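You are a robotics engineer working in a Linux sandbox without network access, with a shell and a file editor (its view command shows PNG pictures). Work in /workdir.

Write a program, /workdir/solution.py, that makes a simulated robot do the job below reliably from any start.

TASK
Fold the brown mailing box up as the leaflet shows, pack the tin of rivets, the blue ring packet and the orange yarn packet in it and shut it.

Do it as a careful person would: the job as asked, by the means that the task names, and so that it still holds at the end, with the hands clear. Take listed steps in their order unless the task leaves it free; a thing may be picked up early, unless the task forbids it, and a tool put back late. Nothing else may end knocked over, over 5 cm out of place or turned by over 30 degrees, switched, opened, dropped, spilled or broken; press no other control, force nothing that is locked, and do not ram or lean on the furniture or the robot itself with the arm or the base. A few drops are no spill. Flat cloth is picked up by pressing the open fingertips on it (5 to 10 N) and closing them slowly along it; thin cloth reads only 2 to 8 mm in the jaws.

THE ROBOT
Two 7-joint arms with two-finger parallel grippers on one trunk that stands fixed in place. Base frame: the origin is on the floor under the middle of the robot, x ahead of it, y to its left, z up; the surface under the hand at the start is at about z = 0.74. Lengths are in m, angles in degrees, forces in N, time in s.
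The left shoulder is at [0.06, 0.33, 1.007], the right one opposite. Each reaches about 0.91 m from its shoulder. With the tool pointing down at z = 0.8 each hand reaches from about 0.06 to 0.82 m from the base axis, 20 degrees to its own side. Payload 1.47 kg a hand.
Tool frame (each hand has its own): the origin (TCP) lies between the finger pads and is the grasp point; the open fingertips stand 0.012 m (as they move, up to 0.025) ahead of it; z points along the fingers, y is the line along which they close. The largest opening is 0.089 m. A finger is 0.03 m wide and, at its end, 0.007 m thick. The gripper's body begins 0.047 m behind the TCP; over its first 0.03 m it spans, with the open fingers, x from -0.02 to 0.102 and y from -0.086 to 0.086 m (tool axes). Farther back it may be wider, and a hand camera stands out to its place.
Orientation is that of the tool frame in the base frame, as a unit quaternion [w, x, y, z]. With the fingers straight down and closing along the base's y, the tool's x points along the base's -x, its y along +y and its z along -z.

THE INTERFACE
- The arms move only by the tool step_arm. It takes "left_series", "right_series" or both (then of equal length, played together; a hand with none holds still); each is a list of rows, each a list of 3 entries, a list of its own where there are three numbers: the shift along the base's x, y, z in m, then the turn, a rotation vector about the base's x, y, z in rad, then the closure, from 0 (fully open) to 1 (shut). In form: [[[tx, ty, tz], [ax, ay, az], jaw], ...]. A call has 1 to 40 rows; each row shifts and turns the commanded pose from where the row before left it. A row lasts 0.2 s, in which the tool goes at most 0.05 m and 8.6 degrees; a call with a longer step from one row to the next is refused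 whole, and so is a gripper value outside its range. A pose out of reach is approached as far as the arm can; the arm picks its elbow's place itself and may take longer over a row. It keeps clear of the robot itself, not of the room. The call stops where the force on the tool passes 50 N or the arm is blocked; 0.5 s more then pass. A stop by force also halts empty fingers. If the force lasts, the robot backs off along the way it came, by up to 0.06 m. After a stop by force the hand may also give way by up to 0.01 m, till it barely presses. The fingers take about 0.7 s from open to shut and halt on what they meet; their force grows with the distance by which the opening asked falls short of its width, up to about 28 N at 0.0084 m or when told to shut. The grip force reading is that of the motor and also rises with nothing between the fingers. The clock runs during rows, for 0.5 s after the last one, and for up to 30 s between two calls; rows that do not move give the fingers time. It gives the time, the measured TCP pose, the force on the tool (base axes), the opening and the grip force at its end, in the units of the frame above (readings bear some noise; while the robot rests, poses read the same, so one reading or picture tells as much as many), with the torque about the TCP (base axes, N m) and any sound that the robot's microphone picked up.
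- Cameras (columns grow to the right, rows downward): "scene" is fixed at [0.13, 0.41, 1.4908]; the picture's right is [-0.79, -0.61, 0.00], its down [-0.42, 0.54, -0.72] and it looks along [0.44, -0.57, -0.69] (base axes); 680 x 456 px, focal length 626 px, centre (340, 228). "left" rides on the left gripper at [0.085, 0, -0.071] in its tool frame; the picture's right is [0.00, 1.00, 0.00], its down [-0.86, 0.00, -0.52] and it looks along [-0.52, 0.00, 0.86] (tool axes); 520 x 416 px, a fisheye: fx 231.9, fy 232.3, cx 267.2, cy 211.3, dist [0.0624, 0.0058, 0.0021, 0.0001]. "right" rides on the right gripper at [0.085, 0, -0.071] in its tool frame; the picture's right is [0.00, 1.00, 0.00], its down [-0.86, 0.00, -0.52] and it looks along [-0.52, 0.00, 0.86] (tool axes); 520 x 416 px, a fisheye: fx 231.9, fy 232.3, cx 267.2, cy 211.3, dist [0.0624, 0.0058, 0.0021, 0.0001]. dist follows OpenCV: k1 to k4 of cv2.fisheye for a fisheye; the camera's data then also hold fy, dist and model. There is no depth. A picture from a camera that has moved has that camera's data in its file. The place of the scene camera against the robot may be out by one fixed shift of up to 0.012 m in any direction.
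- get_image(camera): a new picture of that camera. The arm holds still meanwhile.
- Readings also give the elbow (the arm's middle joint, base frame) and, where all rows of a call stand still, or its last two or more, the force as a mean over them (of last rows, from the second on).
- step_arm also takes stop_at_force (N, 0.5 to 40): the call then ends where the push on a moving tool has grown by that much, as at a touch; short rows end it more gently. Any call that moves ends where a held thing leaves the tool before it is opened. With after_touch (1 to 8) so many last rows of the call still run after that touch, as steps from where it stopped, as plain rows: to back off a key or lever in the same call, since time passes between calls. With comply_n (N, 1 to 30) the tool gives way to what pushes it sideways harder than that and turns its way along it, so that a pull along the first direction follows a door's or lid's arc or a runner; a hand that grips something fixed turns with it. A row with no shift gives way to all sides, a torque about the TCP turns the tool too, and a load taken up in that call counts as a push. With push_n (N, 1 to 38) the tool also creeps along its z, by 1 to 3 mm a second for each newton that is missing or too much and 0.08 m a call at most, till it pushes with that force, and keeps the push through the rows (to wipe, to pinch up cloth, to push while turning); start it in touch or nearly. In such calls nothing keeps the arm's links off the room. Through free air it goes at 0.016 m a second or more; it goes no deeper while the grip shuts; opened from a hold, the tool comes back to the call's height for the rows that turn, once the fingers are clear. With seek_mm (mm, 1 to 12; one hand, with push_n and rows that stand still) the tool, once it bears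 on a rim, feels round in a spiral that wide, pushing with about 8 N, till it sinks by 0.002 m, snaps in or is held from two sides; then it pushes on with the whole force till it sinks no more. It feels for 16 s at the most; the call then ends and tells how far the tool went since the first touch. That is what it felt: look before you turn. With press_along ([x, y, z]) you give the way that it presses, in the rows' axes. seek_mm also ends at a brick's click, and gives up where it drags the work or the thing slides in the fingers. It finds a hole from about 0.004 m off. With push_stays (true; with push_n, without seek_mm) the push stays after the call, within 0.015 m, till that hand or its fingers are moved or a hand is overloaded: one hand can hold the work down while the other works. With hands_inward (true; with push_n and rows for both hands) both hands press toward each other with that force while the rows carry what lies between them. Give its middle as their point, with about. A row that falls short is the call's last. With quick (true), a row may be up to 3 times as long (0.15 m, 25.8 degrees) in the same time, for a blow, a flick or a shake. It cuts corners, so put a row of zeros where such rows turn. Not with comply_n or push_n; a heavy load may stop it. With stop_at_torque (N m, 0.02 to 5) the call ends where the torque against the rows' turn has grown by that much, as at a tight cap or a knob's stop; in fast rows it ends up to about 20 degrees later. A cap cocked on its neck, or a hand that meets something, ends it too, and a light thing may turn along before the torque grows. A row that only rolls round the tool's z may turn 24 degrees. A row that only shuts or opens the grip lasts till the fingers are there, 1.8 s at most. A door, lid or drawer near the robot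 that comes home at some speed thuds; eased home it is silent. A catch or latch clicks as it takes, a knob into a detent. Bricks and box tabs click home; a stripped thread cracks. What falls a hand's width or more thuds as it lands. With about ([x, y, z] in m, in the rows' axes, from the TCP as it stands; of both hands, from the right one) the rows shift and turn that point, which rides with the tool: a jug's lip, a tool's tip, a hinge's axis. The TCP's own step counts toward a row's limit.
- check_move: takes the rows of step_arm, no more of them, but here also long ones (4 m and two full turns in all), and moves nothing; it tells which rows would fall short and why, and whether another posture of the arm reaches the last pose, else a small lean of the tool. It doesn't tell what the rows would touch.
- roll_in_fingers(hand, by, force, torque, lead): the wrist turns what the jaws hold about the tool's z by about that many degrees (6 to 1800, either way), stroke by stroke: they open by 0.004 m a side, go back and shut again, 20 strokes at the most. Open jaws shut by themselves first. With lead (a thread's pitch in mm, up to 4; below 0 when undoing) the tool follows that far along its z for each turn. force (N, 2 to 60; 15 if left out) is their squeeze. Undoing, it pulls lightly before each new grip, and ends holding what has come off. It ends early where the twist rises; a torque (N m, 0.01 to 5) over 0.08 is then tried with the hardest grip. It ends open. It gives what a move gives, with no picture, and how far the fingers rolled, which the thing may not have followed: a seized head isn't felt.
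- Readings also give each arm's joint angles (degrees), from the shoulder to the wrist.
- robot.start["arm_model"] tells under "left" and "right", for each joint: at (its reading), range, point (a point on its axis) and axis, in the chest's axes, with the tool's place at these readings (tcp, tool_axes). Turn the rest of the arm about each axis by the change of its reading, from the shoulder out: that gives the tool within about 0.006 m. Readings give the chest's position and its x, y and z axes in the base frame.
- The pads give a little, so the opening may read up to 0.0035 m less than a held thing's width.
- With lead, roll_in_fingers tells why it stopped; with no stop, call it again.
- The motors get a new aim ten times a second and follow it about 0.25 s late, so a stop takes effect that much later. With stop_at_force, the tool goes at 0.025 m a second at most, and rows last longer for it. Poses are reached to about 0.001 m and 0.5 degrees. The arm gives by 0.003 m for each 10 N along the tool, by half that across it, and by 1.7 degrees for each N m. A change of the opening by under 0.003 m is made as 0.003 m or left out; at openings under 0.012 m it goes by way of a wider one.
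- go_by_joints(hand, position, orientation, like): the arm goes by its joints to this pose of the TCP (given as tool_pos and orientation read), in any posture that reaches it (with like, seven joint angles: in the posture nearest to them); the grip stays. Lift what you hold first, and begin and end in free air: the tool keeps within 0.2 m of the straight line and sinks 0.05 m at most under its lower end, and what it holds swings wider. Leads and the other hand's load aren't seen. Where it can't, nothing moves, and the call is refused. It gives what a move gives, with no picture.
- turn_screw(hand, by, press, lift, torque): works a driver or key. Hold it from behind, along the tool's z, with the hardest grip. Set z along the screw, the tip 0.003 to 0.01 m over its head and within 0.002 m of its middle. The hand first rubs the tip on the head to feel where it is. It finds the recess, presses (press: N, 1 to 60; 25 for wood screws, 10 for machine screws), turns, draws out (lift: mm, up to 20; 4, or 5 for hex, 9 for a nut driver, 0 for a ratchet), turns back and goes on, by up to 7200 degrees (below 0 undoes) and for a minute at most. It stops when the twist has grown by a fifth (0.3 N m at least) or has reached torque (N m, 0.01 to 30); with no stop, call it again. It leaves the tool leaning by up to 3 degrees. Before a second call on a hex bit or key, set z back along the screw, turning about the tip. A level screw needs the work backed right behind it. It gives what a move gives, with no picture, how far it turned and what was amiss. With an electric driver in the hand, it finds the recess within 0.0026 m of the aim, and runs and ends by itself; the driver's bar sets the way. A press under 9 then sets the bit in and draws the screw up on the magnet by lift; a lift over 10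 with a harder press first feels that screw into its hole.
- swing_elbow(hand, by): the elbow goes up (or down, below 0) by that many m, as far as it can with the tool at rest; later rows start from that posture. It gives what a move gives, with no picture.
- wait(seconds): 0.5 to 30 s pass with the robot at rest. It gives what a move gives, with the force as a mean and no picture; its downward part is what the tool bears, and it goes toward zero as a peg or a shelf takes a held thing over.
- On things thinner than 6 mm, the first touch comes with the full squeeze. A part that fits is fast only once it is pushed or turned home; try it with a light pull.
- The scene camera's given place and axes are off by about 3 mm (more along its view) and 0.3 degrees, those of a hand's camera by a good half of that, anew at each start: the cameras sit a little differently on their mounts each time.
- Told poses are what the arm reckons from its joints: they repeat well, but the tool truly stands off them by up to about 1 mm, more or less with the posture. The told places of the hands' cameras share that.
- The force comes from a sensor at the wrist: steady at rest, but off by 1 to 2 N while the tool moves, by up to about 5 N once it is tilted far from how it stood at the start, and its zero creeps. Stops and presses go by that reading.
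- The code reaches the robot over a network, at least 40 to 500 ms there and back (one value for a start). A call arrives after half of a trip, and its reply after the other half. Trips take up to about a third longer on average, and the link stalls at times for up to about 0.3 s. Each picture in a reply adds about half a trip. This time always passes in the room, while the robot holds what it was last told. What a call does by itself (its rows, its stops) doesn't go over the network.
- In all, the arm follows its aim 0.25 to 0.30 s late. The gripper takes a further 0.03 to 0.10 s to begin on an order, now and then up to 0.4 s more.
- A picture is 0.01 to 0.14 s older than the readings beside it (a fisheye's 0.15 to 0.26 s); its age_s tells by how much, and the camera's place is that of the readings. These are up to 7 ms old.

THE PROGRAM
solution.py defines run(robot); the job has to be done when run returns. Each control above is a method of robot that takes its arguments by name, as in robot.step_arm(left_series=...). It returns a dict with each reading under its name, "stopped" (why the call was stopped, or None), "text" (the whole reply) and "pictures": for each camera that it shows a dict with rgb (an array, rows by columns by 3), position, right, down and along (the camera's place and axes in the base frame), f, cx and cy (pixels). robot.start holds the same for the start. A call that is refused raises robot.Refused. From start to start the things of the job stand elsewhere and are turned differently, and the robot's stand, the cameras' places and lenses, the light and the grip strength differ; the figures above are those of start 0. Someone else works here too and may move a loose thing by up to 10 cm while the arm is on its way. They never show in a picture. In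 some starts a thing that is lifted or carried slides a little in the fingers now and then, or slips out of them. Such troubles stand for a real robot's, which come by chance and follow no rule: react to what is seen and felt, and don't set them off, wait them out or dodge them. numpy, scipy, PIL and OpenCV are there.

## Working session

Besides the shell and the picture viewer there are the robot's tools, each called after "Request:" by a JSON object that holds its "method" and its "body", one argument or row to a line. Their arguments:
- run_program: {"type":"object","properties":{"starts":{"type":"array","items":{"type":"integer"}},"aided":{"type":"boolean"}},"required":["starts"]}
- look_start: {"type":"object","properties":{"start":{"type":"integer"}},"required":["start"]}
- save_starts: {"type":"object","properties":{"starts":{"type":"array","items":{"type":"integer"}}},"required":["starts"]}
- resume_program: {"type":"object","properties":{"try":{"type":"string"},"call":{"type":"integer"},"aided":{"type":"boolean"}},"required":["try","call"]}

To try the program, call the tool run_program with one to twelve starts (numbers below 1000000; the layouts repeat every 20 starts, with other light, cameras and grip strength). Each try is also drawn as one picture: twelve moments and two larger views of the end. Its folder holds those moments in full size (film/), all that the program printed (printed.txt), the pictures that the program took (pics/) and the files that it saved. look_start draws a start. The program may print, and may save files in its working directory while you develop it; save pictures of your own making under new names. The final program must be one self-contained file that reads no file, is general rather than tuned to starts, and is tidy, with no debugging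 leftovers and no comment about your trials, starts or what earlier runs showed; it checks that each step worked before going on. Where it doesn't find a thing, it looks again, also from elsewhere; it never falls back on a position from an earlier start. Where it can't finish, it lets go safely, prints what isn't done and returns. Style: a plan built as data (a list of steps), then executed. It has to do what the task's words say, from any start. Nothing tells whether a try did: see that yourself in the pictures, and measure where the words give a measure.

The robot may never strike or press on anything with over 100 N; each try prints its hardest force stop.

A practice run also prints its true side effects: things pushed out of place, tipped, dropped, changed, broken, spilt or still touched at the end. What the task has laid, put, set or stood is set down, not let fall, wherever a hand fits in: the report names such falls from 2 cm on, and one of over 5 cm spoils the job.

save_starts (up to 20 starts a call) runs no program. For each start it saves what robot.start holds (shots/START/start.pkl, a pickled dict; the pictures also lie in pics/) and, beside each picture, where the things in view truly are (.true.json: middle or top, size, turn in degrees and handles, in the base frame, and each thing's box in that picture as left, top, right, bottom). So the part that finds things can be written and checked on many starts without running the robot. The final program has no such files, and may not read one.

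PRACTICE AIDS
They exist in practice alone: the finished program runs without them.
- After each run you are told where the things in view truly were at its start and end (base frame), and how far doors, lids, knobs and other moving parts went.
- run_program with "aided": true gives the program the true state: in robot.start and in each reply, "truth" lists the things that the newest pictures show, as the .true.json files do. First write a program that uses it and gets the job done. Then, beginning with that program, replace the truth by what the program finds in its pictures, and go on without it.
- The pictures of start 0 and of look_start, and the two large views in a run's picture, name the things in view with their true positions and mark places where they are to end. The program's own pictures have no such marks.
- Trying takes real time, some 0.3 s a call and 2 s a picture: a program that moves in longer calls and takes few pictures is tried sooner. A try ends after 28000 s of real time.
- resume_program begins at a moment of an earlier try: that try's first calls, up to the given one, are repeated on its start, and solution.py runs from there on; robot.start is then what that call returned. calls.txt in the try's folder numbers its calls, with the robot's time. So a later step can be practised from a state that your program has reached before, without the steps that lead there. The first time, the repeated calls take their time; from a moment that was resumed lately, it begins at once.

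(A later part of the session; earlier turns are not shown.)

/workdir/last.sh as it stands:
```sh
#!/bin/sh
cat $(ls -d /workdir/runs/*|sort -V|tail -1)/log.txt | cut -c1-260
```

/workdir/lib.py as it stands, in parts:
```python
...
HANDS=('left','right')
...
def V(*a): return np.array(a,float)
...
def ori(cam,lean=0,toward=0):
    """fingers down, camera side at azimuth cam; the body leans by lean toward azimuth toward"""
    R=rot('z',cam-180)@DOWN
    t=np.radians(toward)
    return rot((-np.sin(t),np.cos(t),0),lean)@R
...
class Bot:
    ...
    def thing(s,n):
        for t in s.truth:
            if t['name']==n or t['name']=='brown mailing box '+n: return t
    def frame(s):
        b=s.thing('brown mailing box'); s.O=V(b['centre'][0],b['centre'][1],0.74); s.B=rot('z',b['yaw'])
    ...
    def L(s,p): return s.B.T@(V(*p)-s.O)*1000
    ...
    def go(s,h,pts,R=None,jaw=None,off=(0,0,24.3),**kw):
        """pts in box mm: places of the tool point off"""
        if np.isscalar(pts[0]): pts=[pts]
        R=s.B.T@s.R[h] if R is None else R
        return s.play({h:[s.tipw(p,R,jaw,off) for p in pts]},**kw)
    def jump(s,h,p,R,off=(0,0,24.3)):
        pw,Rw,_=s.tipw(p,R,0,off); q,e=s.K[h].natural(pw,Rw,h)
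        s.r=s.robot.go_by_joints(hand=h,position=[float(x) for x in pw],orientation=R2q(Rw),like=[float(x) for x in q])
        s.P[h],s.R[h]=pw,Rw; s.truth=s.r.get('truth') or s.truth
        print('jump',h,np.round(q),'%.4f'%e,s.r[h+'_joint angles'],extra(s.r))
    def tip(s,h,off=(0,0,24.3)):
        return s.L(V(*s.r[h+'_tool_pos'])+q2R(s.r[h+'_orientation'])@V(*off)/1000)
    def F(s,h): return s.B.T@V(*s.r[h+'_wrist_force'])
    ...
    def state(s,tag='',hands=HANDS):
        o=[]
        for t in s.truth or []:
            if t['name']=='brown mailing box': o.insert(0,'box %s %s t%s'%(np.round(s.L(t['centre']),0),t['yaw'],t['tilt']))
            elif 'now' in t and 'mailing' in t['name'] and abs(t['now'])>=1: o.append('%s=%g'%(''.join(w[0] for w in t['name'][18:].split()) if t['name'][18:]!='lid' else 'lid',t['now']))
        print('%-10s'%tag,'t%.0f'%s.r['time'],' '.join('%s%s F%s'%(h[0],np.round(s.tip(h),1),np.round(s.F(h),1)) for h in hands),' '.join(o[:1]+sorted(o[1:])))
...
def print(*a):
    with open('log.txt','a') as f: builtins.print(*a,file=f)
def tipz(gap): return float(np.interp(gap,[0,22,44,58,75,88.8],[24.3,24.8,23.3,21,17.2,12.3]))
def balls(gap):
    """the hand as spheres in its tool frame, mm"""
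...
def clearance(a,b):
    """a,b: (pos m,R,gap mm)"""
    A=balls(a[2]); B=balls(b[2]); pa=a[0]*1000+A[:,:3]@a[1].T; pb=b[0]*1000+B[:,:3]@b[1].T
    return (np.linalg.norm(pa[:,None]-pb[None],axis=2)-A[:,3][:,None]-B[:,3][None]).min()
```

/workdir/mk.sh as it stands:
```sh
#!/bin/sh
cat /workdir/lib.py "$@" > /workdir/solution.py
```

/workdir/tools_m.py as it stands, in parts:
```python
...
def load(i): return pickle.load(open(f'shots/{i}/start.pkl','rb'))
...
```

```bash
cd /workdir
python3 - <<'E'
import json
for i in range(20):
    d=json.load(open(f'/workdir/shots/{i}/pics/000_scene.true.json'))
    d=d if isinstance(d,list) else d.get('things',d)
    o=[]
    for n in ('brown mailing box','tin of rivets','blue ring packet','orange yarn packet'):
        for c in ('scene','left','right'):
            d=json.load(open(f'/workdir/shots/{i}/pics/000_{c}.true.json')); d=d if isinstance(d,list) else d.get('things',d)
            t=[t for t in d if t['name']==n]
            if t: o.append('%s %s %s'%(t[0]['centre'],t[0]['yaw']%360,t[0]['size'] if i<2 else '')); break
        else: o.append('-')
    print(i,' | '.join(o))
E
cat > dev.py <<'E'
class Count:
    def __init__(s,robot,n): s._r=robot; s.n=n; s.start=robot.start; s.Refused=robot.Refused
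    def __getattr__(s,k):
        f=getattr(s._r,k)
        def g(**kw): s.n+=1; return f(**kw)
        return g
def begin(robot,src=None,name=None):
    import glob
    if src:
        m=pickle.load(open(glob.glob('/workdir/runs/%s_*'%src)[0]+'/marks.pkl','rb'))[name]
        b=Bot(Count(robot,m['n']))
        for k in ('P','R','J','O','B'): setattr(b,k,m[k])
        b.r={**m['r'],**{k:v for k,v in robot.start.items() if k!='truth'}}; b.truth=m['truth']
    else:
        b=Bot(Count(robot,0)); b.frame()
    b.marks={}; b.worst=999
    return b
def mark(b,name):
    import copy
    b.marks[name]=copy.deepcopy(dict(n=b.robot.n,P=b.P,R=b.R,J=b.J,O=b.O,B=b.B,truth=b.truth,r={k:v for k,v in b.r.items() if k not in('pictures','arm_model')}))
    pickle.dump(b.marks,open('marks.pkl','wb')); b.state('== %s @%d'%(name,b.robot.n))
def wait(b,t): b.r=b.robot.wait(seconds=t); b.truth=b.r.get('truth') or b.truth
def gapof(j): return 88.8*(1-j)
def clear_now(b): return clearance(*[(b.P[h],b.R[h],gapof(b.J[h])) for h in HANDS])
def ang(b,n):
    t=b.thing(n); return t['now'] if t else float('nan')
_play=Bot.play
def play(s,ways,*a,**kw):
    cur={h:(s.P[h],s.R[h],s.J[h]) for h in HANDS}; w=999
    for i in range(len(next(iter(ways.values())))):
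        nxt=dict(cur)
        for h in ways: p,R,j=ways[h][i]; nxt[h]=(p,R,cur[h][2] if j is None else j)
        for u in (.33,.66,1):
            w=min(w,clearance(*[(cur[h][0]*(1-u)+nxt[h][0]*u,Rot.from_rotvec(Rot.from_matrix(nxt[h][1]@cur[h][1].T).as_rotvec()*u).as_matrix()@cur[h][1],gapof(nxt[h][2])) for h in HANDS]))
        cur=nxt
    if w<12: print('   CLEARANCE %.0f'%w)
    return _play(s,ways,*a,**kw)
Bot.play=play
E
cat > st1.py <<'E'
def pad(R,e,gap):
    """tool point: the tip of the pad that stands on the side e"""
    return (0,np.sign(R[:,1]@V(e[0],e[1],0))*gap/2,tipz(gap))
def azi(e): return np.degrees(np.arctan2(e[1],e[0]))
HOLD={'left':ori(270,22,-90),'right':ori(90,22,90)}
def hold(b,h,xy,depth=14,R=None):
    R=HOLD[h] if R is None else R
    b.go(h,[(*xy,70),(*xy,12)],R,1); b.go(h,(*xy,3-depth),R,1,step=0.008,still=1)
def lift_edge(b,h,cam,hinge,e,r,upto,N1,holder=None,dA=9):
    e=V(e[0],e[1],0); z=V(0,0,1); hinge=V(*hinge,0); gap=62; jaw=1-gap/88.8
    R=ori(cam,5,azi(e)); off=pad(R,e,gap)
    b.go(h,[hinge+e*(r+7)+z*70,hinge+e*(r+7)+z*8],R,jaw,off=off,still=2); F0=b.F(h)
    c=hinge+e*(r+7)-z*1.5; c2=hinge+e*(r-7)-z*1.5
    b.go(h,[c,c2],R,off=off,step=0.007); c=c2
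    want=0
    for k in range(14):
        p=b.tip(h,off); F=b.F(h)-F0
        a=np.arcsin(np.clip((p[2]-0.8)/r,0,1)); u=e*np.cos(a)+z*np.sin(a); t=z*np.cos(a)-e*np.sin(a)
        print('  lift a%.1f'%np.degrees(a),np.round(p,1),np.round(F,1),'N%.1f T%.1f'%(F@u,-F@t),np.round(b.L(b.thing('brown mailing box')['centre'])[:2]),ang(b,'right side'),ang(b,'left side'),ang(b,'front wall'))
        if np.degrees(a)>upto: break
        a2=a+np.radians(dA if k else dA*.5); u2=e*np.cos(a2)+z*np.sin(a2); t2=z*np.cos(a2)-e*np.sin(a2)
        Fd=u2*N1*(1 if k else .85)-t2*min(210/r,800/r*a2)
        c=c+r*(u2-u)+(F-Fd)*V(.7,.7,.55)
        b.go(h,c,R,off=off,step=0.005)
    return R,off,jaw
def side(b,s):
    e=V(s,0,0); Y=28
    R,off,jaw=lift_edge(b,'right',90,(76.5*s,Y),e,45,45,12)
    b.go('right',[(112*s,Y,36),(135*s,Y,30)],off=off,step=0.008); b.state('lifted'); b.frame()
    R=ori(90,15,azi(e)); off=pad(R,e,62)
    b.go('right',[(135*s,Y,30),(132*s,Y,6)],R,off=off)
    b.go('right',[(s*x,Y,z) for x,z in ((120,8),(115,18),(106,27),(94,34),(80,37),(66,36),(56,33),(50,31))],off=off,step=0.007,still=2); b.state('over')
    wait(b,8); b.state('held')
    b.go('right',[(s*x,Y,z) for x,z in ((62,36),(80,39),(105,39))],off=off,step=0.008)
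    b.go('right',(s*105,Y,80),off=off); b.state('free'); b.frame()
E
cat > e1.py <<'E'
def run(robot):
    b=begin(robot)
    b.jump('right',(100,28,130),ori(90)); b.jump('left',(0,-60,130),HOLD['left'])
    hold(b,'left',(0,-25),15); mark(b,'hold'); b.frame()
    side(b,1); mark(b,'near')
    side(b,-1); mark(b,'far')
E
./mk.sh dev.py st1.py e1.py
```

```text
0 [0.569, -0.113, 0.741] 158.0 [0.153, 0.153, 0.003] | [0.588, 0.152, 0.754] 322.0 [0.047, 0.047, 0.017] | [0.638, 0.215, 0.754] 322.0 [0.052, 0.04, 0.017] | [0.686, 0.276, 0.754] 322.0 [0.048, 0.042, 0.017]
1 [0.467, -0.189, 0.741] 209.0 [0.153, 0.153, 0.003] | [0.511, 0.229, 0.754] 139.0 [0.047, 0.047, 0.017] | [0.459, 0.168, 0.754] 139.0 [0.052, 0.04, 0.017] | [0.408, 0.109, 0.754] 139.0 [0.048, 0.042, 0.017]
2 [0.471, -0.219, 0.741] 163.0  | [0.347, 0.158, 0.754] 248.0  | [0.421, 0.128, 0.754] 248.0  | [0.493, 0.099, 0.754] 248.0 
3 [0.424, -0.256, 0.741] 183.0  | [0.501, 0.041, 0.754] 272.0  | [0.581, 0.045, 0.754] 272.0  | [0.659, 0.048, 0.754] 272.0 
4 [0.665, -0.262, 0.741] 187.0  | [0.517, 0.032, 0.754] 320.0  | [0.569, 0.093, 0.754] 320.0  | [0.619, 0.153, 0.754] 320.0 
5 [0.414, -0.255, 0.741] 148.0  | [0.385, 0.101, 0.754] 244.0  | [0.456, 0.066, 0.754] 244.0  | [0.527, 0.032, 0.754] 244.0 
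6 [0.542, -0.166, 0.742] 231.0  | [0.642, 0.21, 0.754] 73.0  | [0.565, 0.233, 0.754] 73.0  | [0.491, 0.256, 0.754] 73.0 
7 [0.41, -0.202, 0.741] 147.0  | [0.501, 0.096, 0.754] 36.0  | [0.454, 0.16, 0.754] 36.0  | [0.407, 0.223, 0.754] 36.0 
8 [0.619, -0.349, 0.741] 184.0  | [0.646, 0.077, 0.754] 95.0  | [0.567, 0.071, 0.754] 95.0  | [0.489, 0.064, 0.754] 95.0 
9 [0.402, -0.054, 0.741] 178.0  | [0.366, 0.262, 0.754] 282.0  | [0.444, 0.278, 0.754] 282.0  | [0.521, 0.294, 0.754] 282.0 
10 [0.481, -0.214, 0.741] 191.0  | [0.548, 0.124, 0.754] 78.0  | [0.47, 0.141, 0.754] 78.0  | [0.394, 0.157, 0.754] 78.0 
11 [0.524, -0.074, 0.741] 146.0  | [0.67, 0.235, 0.754] 72.0  | [0.594, 0.26, 0.754] 72.0  | [0.52, 0.284, 0.754] 72.0 
12 [0.461, -0.075, 0.741] 178.0  | [0.507, 0.317, 0.754] 151.0  | [0.467, 0.248, 0.754] 151.0  | [0.429, 0.18, 0.754] 151.0 
13 [0.576, -0.316, 0.741] 175.0  | [0.632, 0.195, 0.754] 145.0  | [0.586, 0.129, 0.754] 145.0  | [0.542, 0.065, 0.754] 145.0 
14 [0.496, -0.154, 0.741] 180.0  | [0.502, 0.196, 0.754] 271.0  | [0.582, 0.197, 0.754] 271.0  | [0.66, 0.198, 0.754] 271.0 
15 [0.416, -0.178, 0.741] 148.0  | [0.42, 0.246, 0.754] 146.0  | [0.376, 0.179, 0.754] 146.0  | [0.333, 0.114, 0.754] 146.0 
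16 [0.503, -0.243, 0.741] 191.0  | [0.588, 0.115, 0.754] 99.0  | [0.509, 0.102, 0.754] 99.0  | [0.432, 0.09, 0.754] 99.0 
17 [0.561, -0.275, 0.741] 201.0  | [0.52, 0.025, 0.754] 352.0  | [0.531, 0.104, 0.754] 352.0  | [0.541, 0.182, 0.754] 352.0 
18 [0.623, -0.187, 0.741] 169.0  | [0.613, 0.102, 0.754] 77.0  | [0.535, 0.12, 0.754] 77.0  | [0.459, 0.138, 0.754] 77.0 
19 [0.511, -0.177, 0.741] 181.0  | [0.555, 0.134, 0.754] 263.0  | [0.634, 0.124, 0.754] 263.0  | [0.712, 0.114, 0.754] 263.0 
```

Request:
{"method": "run_program", "body": {
  "starts": [14],
  "aided": true
}}

```text
start 14: the program ran to its end; ended at 90 s after 43 calls; force stops 1, the hardest at 50 N; side effects: spares box is still touched; picture: runs/021_start14/film.png
truly, at the start (base frame, m): brown mailing box middle [0.496, -0.154, 0.741], turned -180.0 degrees; tin of rivets middle [0.502, 0.196, 0.754], turned -89.0 degrees; brown mailing box inside top [0.496, -0.156, 0.743], turned -180.0 degrees; blue ring packet middle [0.582, 0.197, 0.754], turned -89.0 degrees; orange yarn packet middle [0.66, 0.198, 0.754], turned -89.0 degrees; brown mailing box right side middle [0.397, -0.155, 0.741], turned to -0.0 degrees (shut 90.0, open 0.0); brown mailing box right back ear middle [0.398, -0.253, 0.741], turned to 0.0 degrees (shut 90.0, open 0.0); brown mailing box back wall middle [0.497, -0.253, 0.741], turned to -0.0 degrees (shut 90.0, open 0.0); brown mailing box right front ear middle [0.396, -0.053, 0.741], turned to -0.0 degrees (shut 90.0, open 0.0); brown mailing box front wall middle [0.496, -0.055, 0.741], turned to -0.0 degrees (shut 90.0, open 0.0); brown mailing box wall top middle [0.495, -0.029, 0.741], turned to -0.0 degrees (shut 90.0, open 0.0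); brown mailing box left side middle [0.595, -0.153, 0.741], turned to -0.0 degrees (shut 90.0, open 0.0); brown mailing box right lid wing middle [0.408, -0.351, 0.741], turned to 0.0 degrees (shut 90.0, open 0.0); brown mailing box inner wall middle [0.495, -0.003, 0.741], turned to 0.0 degrees (shut 90.0, open 0.0); brown mailing box left back ear middle [0.596, -0.252, 0.741], turned to 0.0 degrees (shut 90.0, open 0.0); brown mailing box lid middle [0.497, -0.347, 0.741], turned to 0.0 degrees (shut 90.0, open 0.0)
truly, at the end (base frame, m): brown mailing box middle [0.501, -0.159, 0.741], turned -177.0 degrees; tin of rivets middle [0.502, 0.196, 0.754], turned -89.0 degrees; brown mailing box inside top [0.501, -0.161, 0.743], turned -177.0 degrees; blue ring packet middle [0.582, 0.197, 0.754], turned -89.0 degrees; orange yarn packet middle [0.66, 0.198, 0.754], turned -89.0 degrees; brown mailing box front wall middle [0.496, -0.06, 0.742], turned to 0.4 degrees (shut 90.0, open 0.0); brown mailing box wall top middle [0.495, -0.034, 0.742], turned to -0.0 degrees (shut 90.0, open 0.0); brown mailing box left side middle [0.6, -0.154, 0.742], turned to 0.1 degrees (shut 90.0, open 0.0); brown mailing box right side middle [0.403, -0.164, 0.745], turned to 9.1 degrees (shut 90.0, open 0.0); brown mailing box left front ear middle [0.595, -0.053, 0.742], turned to 0.0 degrees (shut 90.0, open 0.0); brown mailing box inner wall middle [0.494, -0.008, 0.742], turned to -0.0 degrees (shut 90.0, open 0.0); brown mailing box right front ear middle [0.398, -0.062, 0.745], turned to 0.0 degrees (shut 90.0, open 0.0); brown mailing box left back ear middle [0.605, -0.253, 0.742], turned to 0.2 degrees (shut 90.0, open 0.0); brown mailing box back wall middle [0.506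, -0.258, 0.741], turned to 0.0 degrees (shut 90.0, open 0.0); brown mailing box right back ear middle [0.408, -0.262, 0.745], turned to 0.0 degrees (shut 90.0, open 0.0); brown mailing box left lid wing middle [0.6, -0.351, 0.742], turned to 0.0 degrees (shut 90.0, open 0.0)
truly, parts that move: brown mailing box right side turns from 90 (shut) to 0 (open) degrees: -0 at the start, -0 to 27.6 on the way, 9.1 at the end; brown mailing box right back ear turns from 90 (shut) to 0 (open) degrees: 0 at the start, 0 to 0 on the way, 0 at the end; brown mailing box back wall turns from 90 (shut) to 0 (open) degrees: -0 at the start, -0 to -0 on the way, 0 at the end; brown mailing box right front ear turns from 90 (shut) to 0 (open) degrees: -0 at the start, -0 to -0 on the way, 0 at the end; brown mailing box front wall turns from 90 (shut) to 0 (open) degrees: -0 at the start, -0 to 0.5 on the way, 0.4 at the end; brown mailing box wall top turns from 90 (shut) to 0 (open) degrees: -0 at the start, -0 to -0 on the way, -0 at the end; brown mailing box left side turns from 90 (shut) to 0 (open) degrees: -0 at the start, -0 to 0.2 on the way, 0.1 at the end; brown mailing box right lid wing turns from 90 (shut) to 0 (open) degrees: 0 at the start, 0 to 0 on the way, 0 at the end
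```

```bash
cd /workdir; ./last.sh
```

```text
jump right [ 24. -14.  -0. 144.  -0.  50. 114.] 0.0000 [27.5, -14.0, -3.7, 144.4, -1.2, 49.6, 114.6] []
jump left [ 35.  21.   5. 107.  24.  40. 112.] 0.0001 [35.7, 21.0, 3.9, 107.2, 24.2, 40.2, 112.3] []
== hold @4 t15 l[ -2.9 -22.3   7.5] F[ 7.2 -6.1 26.9] r[100.2  27.6 130.5] F[-0.1 -0.3 -0.4] box [-3.  2.  1.] -180.0 t0
  lift a0.0 [119.4  27.4   0.6] [7.7 0.3 7.4] N7.7 T-7.4 [0. 1.] -0.0 0.0 0.0
  lift a5.1 [116.9  29.6   4.8] [ 6.5  0.7 -0.9] N6.4 T1.5 [-3.  1.] 5.0 0.0 0.0
  lift a12.4 [113.3  30.8  10.5] [ 8.2  2.  -2.3] N7.5 T4.0 [-5.  2.] 12.0 0.1 0.0
  lift a19.2 [109.   32.2  15.6] [ 9.8  1.2 -1.5] N8.8 T4.6 [-8.  2.] 19.2 0.1 0.0
  lift a27.4 [104.6  32.8  21.5] [11.8  3.1  0.5] N10.7 T5.0 [-9.  1.] 27.6 0.1 0.0
STOPPED stopped in row 2 (left hand): the force on the tool passed its limit at 50 N (the readings are from after the stop); the commanded pose is now the measured one
   NOTE ['stopped in row 2 (left hand): the force on the tool passed its limit at 50 N (the readings are from after the stop); the commanded pose is now the measured one']
  lift a30.2 [101.8  33.1  23.4] [-0.6 -0.2 -0.2] N-0.6 T-0.1 [-10.   1.] 7.7 0.2 0.5
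  lift a43.2 [79.8 33.2 31.6] [ 0.1 -0.3 -0.4] N-0.2 T0.4 [-10.   1.] 7.7 0.2 0.5
  lift a44.6 [67.1 33.9 32.4] [-0.1 -0.3 -0.4] N-0.4 T0.2 [-10.   1.] 7.7 0.2 0.5
  lift a44.9 [53.8 32.9 32.6] [ 0.   0.  -0.5] N-0.4 T0.4 [-10.   1.] 7.7 0.2 0.5
  lift a45.4 [43.2 31.9 32.9] [ 5.7 -1.3  1.3] N4.9 T3.1 [-11.   1.] 7.7 0.2 0.5
lifted     t32 l[ -7.7 -23.7   8.3] F[0.4 0.3 0.5] r[104.3  28.   28.2] F[-0.5 -0.2 -0.7] box [-11.   1.   1.] -177.0 t0 rs=7.7
over       t38 l[  2.  -24.9   8.3] F[0.6 0.1 0.7] r[19.1 29.  34.7] F[-0.3  0.1 -0.1] box [-1.  0.  1.] -177.0 t0 rs=9.1
held       t47 l[  2.  -24.9   8.3] F[ 0.4 -0.1  0.8] r[19.1 28.9 34.7] F[-0.4  0.1  0. ] box [-1.  0.  1.] -177.0 t0 rs=9.1
free       t50 l[  2.  -24.9   8.4] F[0.4 0.4 0.4] r[74.3 28.6 83.2] F[-0.4 -0.1 -0.4] box [-1.  0.  1.] -177.0 t0 rs=9.1
== near @21 t50 l[  3.  -24.9   8.4] F[0.4 0.4 0.4] r[75.3 28.6 83.2] F[-0.4 -0.1 -0.4] box [0. 0. 1.] -177.0 t0 rs=9.1
  lift a0.3 [-118.    28.8    1. ] [-2.8  0.2  2.5] N2.8 T-2.5 [3. 1.] 9.1 0.0 0.5
  lift a2.7 [-108.6   28.5    2.9] [-0.5  0.3 -0.4] N0.5 T0.4 [12.  1.] 9.1 0.2 0.4
  lift a12.8 [-99.5  28.7  10.8] [-0.1 -0.1 -0.1] N0.1 T0.1 [12.  1.] 9.1 0.2 0.4
  lift a22.1 [-89.5  28.8  17.8] [ 0.4 -0.1  0. ] N-0.4 T-0.1 [12.  1.] 9.1 0.2 0.4
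  lift a29.7 [-76.3  28.5  23.1] [ 0.3 -0.3  0.2] N-0.1 T-0.3 [12.  1.] 9.1 0.2 0.4
  lift a34.4 [-63.   28.1  26.2] [ 0.3 -0.  -0.2] N-0.4 T-0.0 [12.  1.] 9.1 0.2 0.4
  lift a38.9 [-50.8  28.   29.1] [ 0.4 -0.1  0. ] N-0.3 T-0.2 [12.  1.] 9.1 0.2 0.4
  lift a41.2 [-39.1  30.6  30.4] [-6.9  1.2 -2.9] N3.3 T6.8 [13.  2.] 9.1 0.2 0.4
  lift a41.2 [-32.6  32.5  30.5] [-11.4   1.5  -4.1] N5.9 T10.6 [13.  2.] 9.1 0.2 0.4
  lift a41.1 [-29.3  34.   30.4] [-13.6   0.5  -3.8] N7.7 T11.8 [13.  2.] 9.1 0.2 0.4
  lift a40.7 [-26.2  34.5  30.2] [-16.3   1.4  -4.4] N9.4 T13.9 [13.  2.] 9.1 0.2 0.4
  lift a40.4 [-25.8  34.8  30. ] [-16.6   0.6  -3.3] N10.5 T13.3 [13.  2.] 9.1 0.2 0.4
  lift a40.2 [-24.3  35.5  29.8] [-17.4   0.6  -3. ] N11.4 T13.5 [13.  2.] 9.1 0.2 0.4
  lift a39.7 [-23.   35.8  29.5] [-18.6   0.5  -3.4] N12.1 T14.5 [13.  2.] 9.1 0.2 0.4
lifted     t73 l[  3.2 -25.    8.3] F[0.4 0.2 0.7] r[-103.5   28.    28.7] F[-0.5 -0.3 -0.2] box [10.  1.  1.] -177.0 t0 rs=9.1
over       t78 l[ -6.8 -26.4   8.3] F[0.1 0.2 0.7] r[-17.8  27.1  35.6] F[-0.8 -0.2  0. ] box [0. 0. 1.] -177.0 t0 rs=9.1
held       t87 l[ -6.8 -26.4   8.3] F[0.2 0.2 0.7] r[-18.   27.1  35.6] F[-0.7 -0.2 -0.1] box [0. 0. 1.] -177.0 t0 rs=9.1
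free       t90 l[ -6.8 -26.4   8.4] F[-0.2  0.5  0.3] r[-72.6  28.1  84.4] F[-0.4  0.  -0.4] box [0. 0. 1.] -177.0 t0 rs=9.1
== far @43 t90 l[ -6.8 -26.4   8.4] F[-0.2  0.5  0.3] r[-72.6  28.1  84.4] F[-0.4  0.  -0.4] box [0. 0. 1.] -177.0 t0 rs=9.1
```

```bash
cd /workdir; ls runs/021_start14 runs/021_start14/film; cat runs/021_start14/calls.txt | head -14
```

```text
runs/021_start14:
calls.txt
film
film.png
log.txt
marks.pkl
pics
printed.txt
solution.py

runs/021_start14/film:
00_0s.png
01_6s.png
02_17s.png
03_23s.png
04_28s.png
05_34s.png
06_52s.png
07_58s.png
08_64s.png
09_69s.png
10_87s.png
11_90s.png
1 5.8 s go_by_joints
2 11.8 s go_by_joints
3 13.4 s step_arm
4 15.1 s step_arm
5 16.9 s step_arm
6 18.6 s step_arm
7 19.7 s step_arm
8 20.7 s step_arm
9 21.8 s step_arm
10 22.8 s step_arm
11 23.9 s step_arm
12 25.5 s step_arm
13 26.8 s step_arm
14 28.0 s step_arm
```

View /workdir/runs/021_start14/film.png

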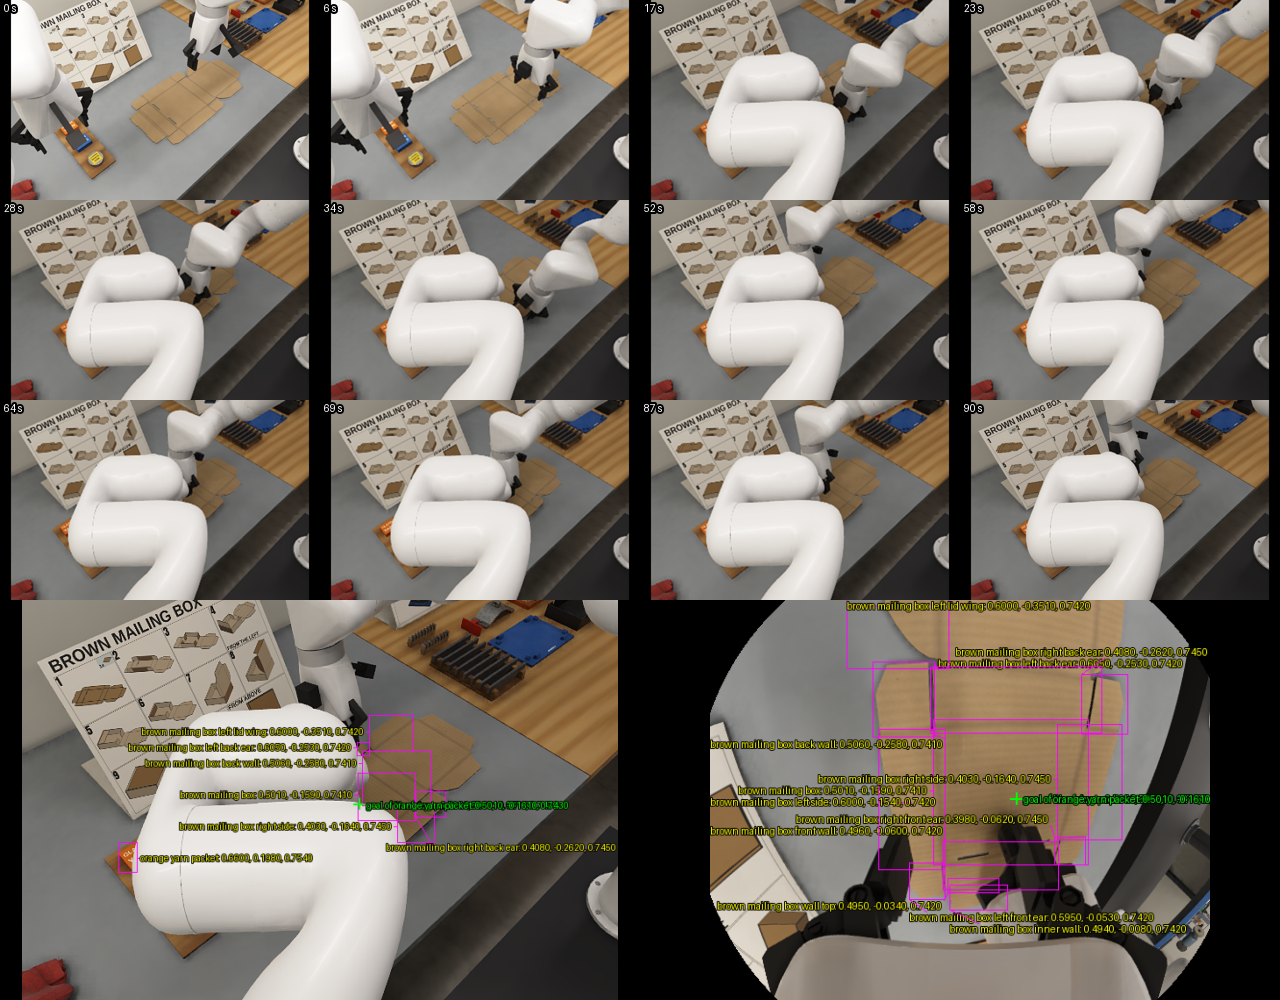

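```bash
cd /workdir; python3 - <<'E'
s=open('st1.py').read()
s=s.replace("""ang(b,'right side'),ang(b,'left side'),ang(b,'front wall'))""","""ang(b,'right side'),ang(b,'left side'),ang(b,'front wall'),np.round(b.F('left'),1),np.round(b.tip('left'),1),'cl%.0f'%clear_now(b))
        if b.r['stopped']: raise SystemExit""")
open('st1.py','w').write(s)
E
cat > e1.py <<'E'
def run(robot):
    b=begin(robot,'021','hold'); b.frame()
    try: lift_edge(b,'right',90,(76.5,28),V(1,0,0),45,45,12,dA=5)
    except SystemExit: print(b.r['text'])
E
./mk.sh dev.py st1.py e1.py
```

```text
(no output)
```

Request:
{"method": "resume_program", "body": {
  "try": "021_start14",
  "call": 4,
  "aided": true
}}

```text
start 14: the program ran to its end; ended at 25 s after 8 calls; force stops 1, the hardest at 50 N; side effects: spares box is still touched; picture: runs/022_start14/film.png
truly, at the start (base frame, m): brown mailing box middle [0.496, -0.154, 0.741], turned -180.0 degrees; tin of rivets middle [0.502, 0.196, 0.754], turned -89.0 degrees; brown mailing box inside top [0.496, -0.156, 0.743], turned -180.0 degrees; blue ring packet middle [0.582, 0.197, 0.754], turned -89.0 degrees; orange yarn packet middle [0.66, 0.198, 0.754], turned -89.0 degrees; brown mailing box right side middle [0.397, -0.155, 0.741], turned to -0.0 degrees (shut 90.0, open 0.0); brown mailing box right back ear middle [0.398, -0.253, 0.741], turned to 0.0 degrees (shut 90.0, open 0.0); brown mailing box back wall middle [0.497, -0.253, 0.741], turned to -0.0 degrees (shut 90.0, open 0.0); brown mailing box right front ear middle [0.396, -0.053, 0.741], turned to -0.0 degrees (shut 90.0, open 0.0); brown mailing box front wall middle [0.496, -0.055, 0.741], turned to -0.0 degrees (shut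 90.0, open 0.0); brown mailing box wall top middle [0.495, -0.029, 0.741], turned to -0.0 degrees (shut 90.0, open 0.0); brown mailing box left side middle [0.595, -0.153, 0.741], turned to -0.0 degrees (shut 90.0, open 0.0); brown mailing box right lid wing middle [0.408, -0.351, 0.741], turned to 0.0 degrees (shut 90.0, open 0.0); brown mailing box inner wall middle [0.495, -0.003, 0.741], turned to 0.0 degrees (shut 90.0, open 0.0); brown mailing box left back ear middle [0.596, -0.252, 0.741], turned to 0.0 degrees (shut 90.0, open 0.0); brown mailing box lid middle [0.497, -0.347, 0.741], turned to 0.0 degrees (shut 90.0, open 0.0)
truly, at the end (base frame, m): brown mailing box middle [0.512, -0.157, 0.741], turned -176.0 degrees; tin of rivets middle [0.502, 0.196, 0.754], turned -89.0 degrees; brown mailing box inside top [0.512, -0.159, 0.743], turned -176.0 degrees; blue ring packet middle [0.582, 0.197, 0.754], turned -89.0 degrees; orange yarn packet middle [0.66, 0.198, 0.754], turned -89.0 degrees; brown mailing box right side middle [0.413, -0.163, 0.743], turned to 3.4 degrees (shut 90.0, open 0.0); brown mailing box front wall middle [0.506, -0.058, 0.742], turned to 0.3 degrees (shut 90.0, open 0.0); brown mailing box right back ear middle [0.42, -0.262, 0.743], turned to 0.0 degrees (shut 90.0, open 0.0); brown mailing box wall top middle [0.504, -0.032, 0.742], turned to -0.0 degrees (shut 90.0, open 0.0); brown mailing box left side middle [0.611, -0.151, 0.742], turned to 0.2 degrees (shut 90.0, open 0.0); brown mailing box inner wall middle [0.503, -0.007, 0.742], turned to -0.0 degrees (shut 90.0, open 0.0); brown mailing box right front ear middle [0.407, -0.062, 0.743], turned to 0.0 degrees (shut 90.0, open 0.0); brown mailing box back wall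 middle [0.519, -0.256, 0.741], turned to 0.0 degrees (shut 90.0, open 0.0); brown mailing box left front ear middle [0.605, -0.049, 0.742], turned to 0.0 degrees (shut 90.0, open 0.0); brown mailing box left back ear middle [0.617, -0.249, 0.742], turned to 0.0 degrees (shut 90.0, open 0.0); brown mailing box right lid wing middle [0.436, -0.359, 0.742], turned to 0.0 degrees (shut 90.0, open 0.0)
truly, parts that move: brown mailing box right side turns from 90 (shut) to 0 (open) degrees: -0 at the start, -0 to 17.8 on the way, 3.4 at the end; brown mailing box right back ear turns from 90 (shut) to 0 (open) degrees: 0 at the start, 0 to 0 on the way, 0 at the end; brown mailing box back wall turns from 90 (shut) to 0 (open) degrees: -0 at the start, -0 to -0 on the way, 0 at the end; brown mailing box right front ear turns from 90 (shut) to 0 (open) degrees: -0 at the start, -0 to -0 on the way, 0 at the end; brown mailing box front wall turns from 90 (shut) to 0 (open) degrees: -0 at the start, -0 to 0.3 on the way, 0.3 at the end; brown mailing box wall top turns from 90 (shut) to 0 (open) degrees: -0 at the start, -0 to -0 on the way, -0 at the end; brown mailing box left side turns from 90 (shut) to 0 (open) degrees: -0 at the start, -0 to 0.2 on the way, 0.2 at the end; brown mailing box right lid wing turns from 90 (shut) to 0 (open) degrees: 0 at the start, 0 to 0 on the way, 0 at the end
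```

```bash
cd /workdir; ./last.sh
```

```text
  lift a0.0 [119.2  27.7   0.7] [ 7.8 -0.7  7.2] N7.8 T-7.2 [-1.  1.] -0.0 0.0 0.0 [ 5.1 -4.9 26. ] [ -1.1 -24.    7.5] cl44
  lift a2.0 [117.5  29.3   2.4] [ 6.4  0.7 -1. ] N6.4 T1.2 [-3.  1.] 2.1 0.0 0.0 [ 2.8 -3.1 24.6] [ -2.4 -23.6   7.3] cl45
  lift a6.0 [114.6  30.4   5.5] [ 8.   1.3 -1.5] N7.8 T2.3 [-5.  1.] 6.1 0.0 0.0 [ 0.3 -1.8 23.3] [ -4.2 -23.6   7.8] cl43
  lift a9.7 [112.   31.4   8.4] [ 9.7  1.7 -1.7] N9.3 T3.3 [-7.  1.] 9.7 0.0 0.0 [-2.  -0.7 21.8] [ -5.7 -23.3   7.6] cl43
  lift a13.8 [109.   32.7  11.6] [10.   1.  -2.3] N9.2 T4.6 [-8.  1.] 13.8 0.1 0.0 [-4.  -0.3 21.1] [ -7.2 -23.5   7.8] cl44
  lift a17.5 [107.4  33.   14.3] [10.8  2.  -1.8] N9.8 T5.0 [-9.  1.] 17.8 0.1 0.0 [-4.8  0.1 20.5] [ -7.7 -23.5   7.8] cl44
STOPPED stopped in row 1 (left hand): the force on the tool passed its limit at 50 N (the readings are from after the stop); the commanded pose is now the measured one
   NOTE ['stopped in row 1 (left hand): the force on the tool passed its limit at 50 N (the readings are from after the stop); the commanded pose is now the measured one']
  lift a20.2 [104.3  33.4  16.4] [ 0.5 -0.2 -0.7] N0.2 T0.8 [-13.   1.] 3.4 0.2 0.3 [ 1.  -0.4  2.5] [ -8.4 -23.9   8.5] cl47
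time: 24.6
left_tool_pos: [0.5067, -0.1228, 0.7709]
left_orientation: [0.149, 0.693, 0.694, -0.128]
left_wrist_force: [-1.0, 0.4, 2.5]
left_wrist_torque: [0.08, 0.02, -0.01]
left_finger_gap: 0.0
left_finger_force: 22.6
left_joint angles: [37.0, 38.4, 6.8, 102.8, 27.7, 24.8, 108.0]
left_elbow: [0.2339, 0.191, 1.2039]
right_tool_pos: [0.4242, -0.1888, 0.7786]
right_orientation: [-0.022, 0.712, -0.702, 0.028]
right_wrist_force: [-0.3, 0.0, -0.7]
right_wrist_torque: [-0.01, -0.04, -0.01]
right_finger_gap: 0.0619
right_finger_force: 0.1
right_joint angles: [24.0, 5.4, -2.5, 148.6, -4.3, 22.6, 114.7]
right_elbow: [0.134, -0.2999, 1.294]
right joints allow a turn about the tool's z of: [60.0, -290.0]
chest position: [-0.0001, 0.0001, 1.0068]
chest axes: [[1.0, 0.0, 0.0001], [0.0, 1.0, 0.0], [-0.0001, 0.0, 1.0]]
stops so far: 1, the hardest at 50 N
stopped in row 1 (left hand): the force on the tool passed its limit at 50 N (the readings are from after the stop); the commanded pose is now the measured one
```

```bash
cd /workdir; cat > st1.py <<'E'
def pad(R,e,gap):
    """tool point: the tip of the pad that stands on the side e"""
    return (0,np.sign(R[:,1]@V(e[0],e[1],0))*gap/2,tipz(gap))
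def azi(e): return np.degrees(np.arctan2(e[1],e[0]))
HOLD={'left':ori(270,22,-90),'right':ori(90,22,90)}
OTHER={'left':'right','right':'left'}
SOFT=V(.7,.7,.5)
def cmd(b,h,off=(0,0,24.3)): return b.L(b.P[h]+b.R[h]@V(*off)/1000)
def shift(b,moves,**kw):
    return b.play({h:[(b.P[h]+b.B@d/1000,b.R[h],None)] for h,d in moves.items()},**kw)
def hold(b,h,xy,W=25,R=None):
    R=HOLD[h] if R is None else R
    b.go(h,[(*xy,70),(*xy,14)],R,1,still=2); b.F0[h]=b.F(h)
    b.go(h,(*xy,6-W*.6),R,1,step=0.008,still=1)
    F=b.F(h)-b.F0[h]; shift(b,{h:(F-V(0,0,W))*SOFT},still=1); print('  hold',np.round(F,1),np.round(b.F(h)-b.F0[h],1))
def lift_edge(b,h,cam,hinge,e,r,angles,N1,W=26):
    e=V(e[0],e[1],0); z=V(0,0,1); hinge=V(*hinge,0); gap=62; jaw=1-gap/88.8; o=OTHER[h]
    R=ori(cam,5,azi(e)); off=pad(R,e,gap)
    b.go(h,[hinge+e*(r+7)+z*70,hinge+e*(r+7)+z*8],R,jaw,off=off,still=2); F0=b.F(h)
    b.go(h,[hinge+e*(r+7)-z*1.0,hinge+e*(r-6)-z*1.0],R,off=off,step=0.007)
    for a2 in list(angles)+[None]:
        p=b.tip(h,off); F=b.F(h)-F0; H=b.F(o)-b.F0[o]
        a=np.arcsin(np.clip((p[2]-0.8)/r,0,1)); u=e*np.cos(a)+z*np.sin(a); t=z*np.cos(a)-e*np.sin(a)
        print('  lift a%.1f'%np.degrees(a),np.round(p,1),np.round(F,1),'N%.1f T%.1f'%(F@u,-F@t),np.round(b.L(b.thing('brown mailing box')['centre'])[:2]),b.thing('brown mailing box')['yaw'],ang(b,'right side'),ang(b,'left side'),ang(b,'front wall'),np.round(H,1),'cl%.0f'%clear_now(b))
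        if b.r['stopped']: raise SystemExit
        if a2 is None: break
        a2=np.radians(a2); u2=e*np.cos(a2)+z*np.sin(a2); t2=z*np.cos(a2)-e*np.sin(a2)
        Fd=u2*N1-t2*min(220/r,850/r*a2)
        Hd=z*W-e*(Fd@e)*.75
        shift(b,{h:r*(u2-u)+(F-Fd)*SOFT,o:(H-Hd)*SOFT},step=0.004)
    return R,off,jaw
def side(b,s):
    e=V(s,0,0); Y=12
    R,off,jaw=lift_edge(b,'right',90,(76.5*s,Y),e,45,(1,6,13,22,32,42),15)
    H=b.F('left')-b.F0['left']; p=b.tip('right',off); c=cmd(b,'right',off)
    shift(b,{'right':V(s*128,Y,8)-c,'left':(H-V(0,0,20))*SOFT},step=0.005); b.state('lifted'); b.frame()
    R=ori(90,15,azi(e)); off=pad(R,e,62); Y=35
    b.go('right',[(132*s,Y,6)],R,off=off)
    b.go('right',[(s*x,Y,z) for x,z in ((120,7),(114,17),(106,26),(94,33),(80,36),(66,35),(56,32),(50,30))],off=off,step=0.007,still=2); b.state('over')
    wait(b,8); b.state('held')
    b.go('right',[(s*x,Y,z) for x,z in ((62,36),(80,39),(105,39))],off=off,step=0.008)
    b.go('right',(s*105,Y,80),off=off); b.state('free'); b.frame()
E
sed -i "s/for k in ('P','R','J','O','B')/for k in ('P','R','J','O','B','F0')/; s/O=b.O,B=b.B,/O=b.O,B=b.B,F0=b.F0,/; s/b=Bot(Count(robot,0)); b.frame()/b=Bot(Count(robot,0)); b.frame(); b.F0={}/" dev.py
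cat > e1.py <<'E'
def run(robot):
    b=begin(robot)
    b.jump('right',(100,28,130),ori(90)); b.jump('left',(0,-60,130),HOLD['left'])
    hold(b,'left',(0,-18),26); mark(b,'hold'); b.frame()
    try:
        side(b,1); mark(b,'near')
        side(b,-1); mark(b,'far')
    except SystemExit: pass
E
./mk.sh dev.py st1.py e1.py
```

```text
(no output)
```

Request:
{"method": "run_program", "body": {
  "starts": [14],
  "aided": true
}}

```text
start 14: the program ran to its end; ended at 77 s after 33 calls; force stops 0; side effects: spares box is still touched; picture: runs/023_start14/film.png
truly, at the start (base frame, m): brown mailing box middle [0.496, -0.154, 0.741], turned -180.0 degrees; tin of rivets middle [0.502, 0.196, 0.754], turned -89.0 degrees; brown mailing box inside top [0.496, -0.156, 0.743], turned -180.0 degrees; blue ring packet middle [0.582, 0.197, 0.754], turned -89.0 degrees; orange yarn packet middle [0.66, 0.198, 0.754], turned -89.0 degrees; brown mailing box right side middle [0.397, -0.155, 0.741], turned to -0.0 degrees (shut 90.0, open 0.0); brown mailing box right back ear middle [0.398, -0.253, 0.741], turned to 0.0 degrees (shut 90.0, open 0.0); brown mailing box back wall middle [0.497, -0.253, 0.741], turned to -0.0 degrees (shut 90.0, open 0.0); brown mailing box right front ear middle [0.396, -0.053, 0.741], turned to -0.0 degrees (shut 90.0, open 0.0); brown mailing box front wall middle [0.496, -0.055, 0.741], turned to -0.0 degrees (shut 90.0, open 0.0); brown mailing box wall top middle [0.495, -0.029, 0.741], turned to -0.0 degrees (shut 90.0, open 0.0); brown mailing box left side middle [0.595, -0.153, 0.741], turned to -0.0 degrees (shut 90.0, open 0.0); brown mailing box right lid wing middle [0.408, -0.351,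 0.741], turned to 0.0 degrees (shut 90.0, open 0.0); brown mailing box inner wall middle [0.495, -0.003, 0.741], turned to 0.0 degrees (shut 90.0, open 0.0); brown mailing box left back ear middle [0.596, -0.252, 0.741], turned to 0.0 degrees (shut 90.0, open 0.0); brown mailing box lid middle [0.497, -0.347, 0.741], turned to 0.0 degrees (shut 90.0, open 0.0)
truly, at the end (base frame, m): brown mailing box middle [0.496, -0.154, 0.741], turned 180.0 degrees; tin of rivets middle [0.502, 0.196, 0.754], turned -89.0 degrees; brown mailing box inside top [0.496, -0.156, 0.743], turned 180.0 degrees; blue ring packet middle [0.582, 0.197, 0.754], turned -89.0 degrees; orange yarn packet middle [0.66, 0.198, 0.754], turned -89.0 degrees; brown mailing box front wall middle [0.497, -0.055, 0.742], turned to 0.0 degrees (shut 90.0, open 0.0); brown mailing box left side middle [0.579, -0.154, 0.763], turned to 74.3 degrees (shut 90.0, open 0.0); brown mailing box right side middle [0.415, -0.154, 0.764], turned to 76.8 degrees (shut 90.0, open 0.0); brown mailing box wall top middle [0.497, -0.029, 0.742], turned to -0.0 degrees (shut 90.0, open 0.0); brown mailing box left back ear middle [0.578, -0.253, 0.763], turned to 0.1 degrees (shut 90.0, open 0.0); brown mailing box left front ear middle [0.579, -0.053, 0.763], turned to 0.0 degrees (shut 90.0, open 0.0); brown mailing box right front ear middle [0.415, -0.052, 0.763], turned to 0.0 degrees (shut 90.0, open 0.0); brown mailing box inner wall middle [0.497, -0.003, 0.742], turned to -0.0 degrees (shut 90.0, open 0.0); brown mailing box back wall middle [0.496, -0.253, 0.741], turned to 0.0 degrees (shut 90.0, open 0.0); brown mailing box right back ear middle [0.414, -0.252, 0.763], turned to 0.0 degrees (shut 90.0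, open 0.0); brown mailing box left lid wing middle [0.585, -0.351, 0.742], turned to -0.0 degrees (shut 90.0, open 0.0)
truly, parts that move: brown mailing box right side turns from 90 (shut) to 0 (open) degrees: -0 at the start, -0 to 130.4 on the way, 76.8 at the end; brown mailing box right back ear turns from 90 (shut) to 0 (open) degrees: 0 at the start, 0 to 0 on the way, 0 at the end; brown mailing box back wall turns from 90 (shut) to 0 (open) degrees: -0 at the start, -0 to 0.1 on the way, 0 at the end; brown mailing box right front ear turns from 90 (shut) to 0 (open) degrees: -0 at the start, -0 to -0 on the way, 0 at the end; brown mailing box front wall turns from 90 (shut) to 0 (open) degrees: -0 at the start, -0 to -0 on the way, 0 at the end; brown mailing box wall top turns from 90 (shut) to 0 (open) degrees: -0 at the start, -0 to -0 on the way, -0 at the end; brown mailing box left side turns from 90 (shut) to 0 (open) degrees: -0 at the start, -0 to 126.4 on the way, 74.3 at the end; brown mailing box right lid wing turns from 90 (shut) to 0 (open) degrees: 0 at the start, 0 to 0 on the way, 0 at the end
```

```bash
cd /workdir; ./last.sh
```

```text
jump right [ 24. -14.  -0. 144.  -0.  50. 114.] 0.0000 [27.5, -14.0, -3.7, 144.4, -1.2, 49.6, 114.6] []
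jump left [ 35.  21.   5. 107.  24.  40. 112.] 0.0001 [35.5, 21.0, 4.2, 107.4, 24.5, 40.0, 111.9] []
  hold [ 6.7 -6.7 24.3] [-3.   3.4 20.1]
== hold @5 t16 l[ -2.1 -16.1   7.9] F[-2.6  3.8 19.5] r[100.   27.8 130.3] F[-0.2 -0.3 -0.5] box [-2.  2.  1.] -180.0 t0
  lift a0.0 [119.8  11.8   0.5] [ 8.3 -0.9  7.3] N8.3 T-7.3 [0. 0.] -180.0 -0.0 0.0 0.0 [-3.2  3.4 19.7] cl27
  lift a0.0 [119.5  11.7   0.5] [12.2  0.8  0.9] N12.2 T-0.9 [0. 0.] -180.0 0.1 0.0 0.0 [-6.8  1.2 22.5] cl23
  lift a5.6 [118.   12.8   5.2] [12.7 -1.2 -0.8] N12.6 T2.0 [-1.  0.] -179.0 6.1 0.0 0.0 [-10.5   0.8  23.8] cl21
  lift a11.9 [116.9  12.7  10.1] [15.2  1.1 -0.8] N14.7 T3.9 [-1.  0.] -179.0 12.4 0.0 0.0 [-10.3  -0.9  25.6] cl20
  lift a22.7 [113.8  13.2  18.2] [15.6  0.5  1.8] N15.1 T4.4 [-1.  0.] -179.0 23.7 0.0 0.0 [-11.5   0.7  24.5] cl22
  lift a32.8 [109.8  13.1  25.2] [15.  -0.2  4.5] N15.0 T4.3 [-1.  0.] -179.0 33.8 0.0 0.0 [-11.5  -0.6  25.9] cl24
  lift a42.9 [104.4  13.   31.4] [14.6  2.6  8.4] N16.4 T3.8 [-1.  0.] -179.0 44.3 0.0 0.0 [-10.9   0.2  26.1] cl26
lifted     t29 l[ -1.1 -18.    7.5] F[-0.3 -3.6 26.5] r[97.  12.1  7.1] F[-0.6  0.2 -0.3] box [-1.  0.  1.] -179.0 t0 rs=19.2
over       t35 l[ -0.4 -17.9   7.5] F[-0.9 -3.2 26.4] r[21.  34.6 34.2] F[ 4.  -0.5  0.2] box [0. 0. 1.] -179.0 t0 rs=130
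held       t43 l[ -0.5 -17.7   7.5] F[-0.9 -2.9 26.1] r[20.6 34.8 34.3] F[ 3.3 -0.1  0.1] box [0. 0. 1.] -179.0 t0 rs=130.4
free       t47 l[ -0.5 -17.7   7.5] F[-0.8 -3.  26.2] r[73.9 34.4 84.8] F[-0.4  0.  -0.7] box [0. 0. 1.] -179.0 t0 rs=76.8
== near @19 t47 l[ -0.5 -17.7   7.5] F[-0.8 -3.  26.2] r[73.9 34.4 84.8] F[-0.4  0.  -0.7] box [0. 0. 1.] -179.0 t0 rs=76.8
  lift a2.7 [-120.3   12.2    2.9] [-7.1 -0.5  0.2] N7.1 T0.1 [0. 0.] -179.0 76.8 2.5 0.0 [-1.  -3.4 26.9] cl31
  lift a3.9 [-119.    12.9    3.9] [-14.4   0.6  -0.1] N14.4 T1.1 [0. 0.] -179.0 76.8 4.1 0.0 [ 9.4 -4.3 31.3] cl26
  lift a5.4 [-118.4   13.1    5.1] [-14.6   0.6  -1.2] N14.4 T2.6 [ 1. -0.] -179.0 76.8 5.8 0.0 [ 7.7  1.2 25.7] cl28
  lift a14.2 [-116.8   13.3   11.8] [-14.7  -0.3  -0.1] N14.2 T3.7 [ 1. -0.] -179.0 76.8 14.7 0.0 [12.6 -2.6 28.5] cl28
  lift a21.8 [-114.8   13.4   17.5] [-14.8   0.7   1.2] N14.2 T4.4 [ 1. -0.] -179.0 76.8 22.4 0.0 [ 9.2  2.2 24.4] cl30
  lift a31.8 [-111.1   13.3   24.5] [-14.1   1.1   3.3] N13.7 T4.6 [ 1. -0.] -180.0 76.8 32.4 0.0 [12.8 -1.5 27.5] cl29
  lift a41.9 [-105.9   13.3   30.9] [-12.4  -0.6   5.3] N12.8 T4.3 [ 1. -0.] -180.0 76.8 43.1 0.0 [10.7  0.7 25.3] cl29
lifted     t59 l[  0.6 -18.    7.6] F[-1.   5.9 15.5] r[-96.8  12.6   6.7] F[-0.3  0.1  0.1] box [ 1. -0.  1.] -180.0 t0 ls=16.1 rs=76.8
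over       t65 l[  0.8 -19.4   7.8] F[ 1.3  3.4 16.9] r[-21.6  34.7  36.2] F[-4.6  0.5  0.5] box [ 2. -2.  1.] 180.0 t0 ls=125.9 rs=76.8
held       t73 l[  1.  -19.6   7.8] F[ 1.8  3.3 17.1] r[-21.2  34.6  36.1] F[-3.9  0.3  0.6] box [ 2. -2.  1.] 180.0 t0 ls=126.4 rs=76.8
free       t77 l[  0.9 -19.8   7.8] F[ 1.6  3.3 16.5] r[-74.   35.   84.3] F[-0.3 -0.3 -0.6] box [ 2. -2.  1.] 180.0 t0 ls=74.3 rs=76.8
== far @33 t77 l[ -1.1 -17.8   7.8] F[ 1.6  3.3 16.5] r[-76.   37.   84.3] F[-0.3 -0.3 -0.6] box [0. 0. 1.] 180.0 t0 ls=74.3 rs=76.8
```

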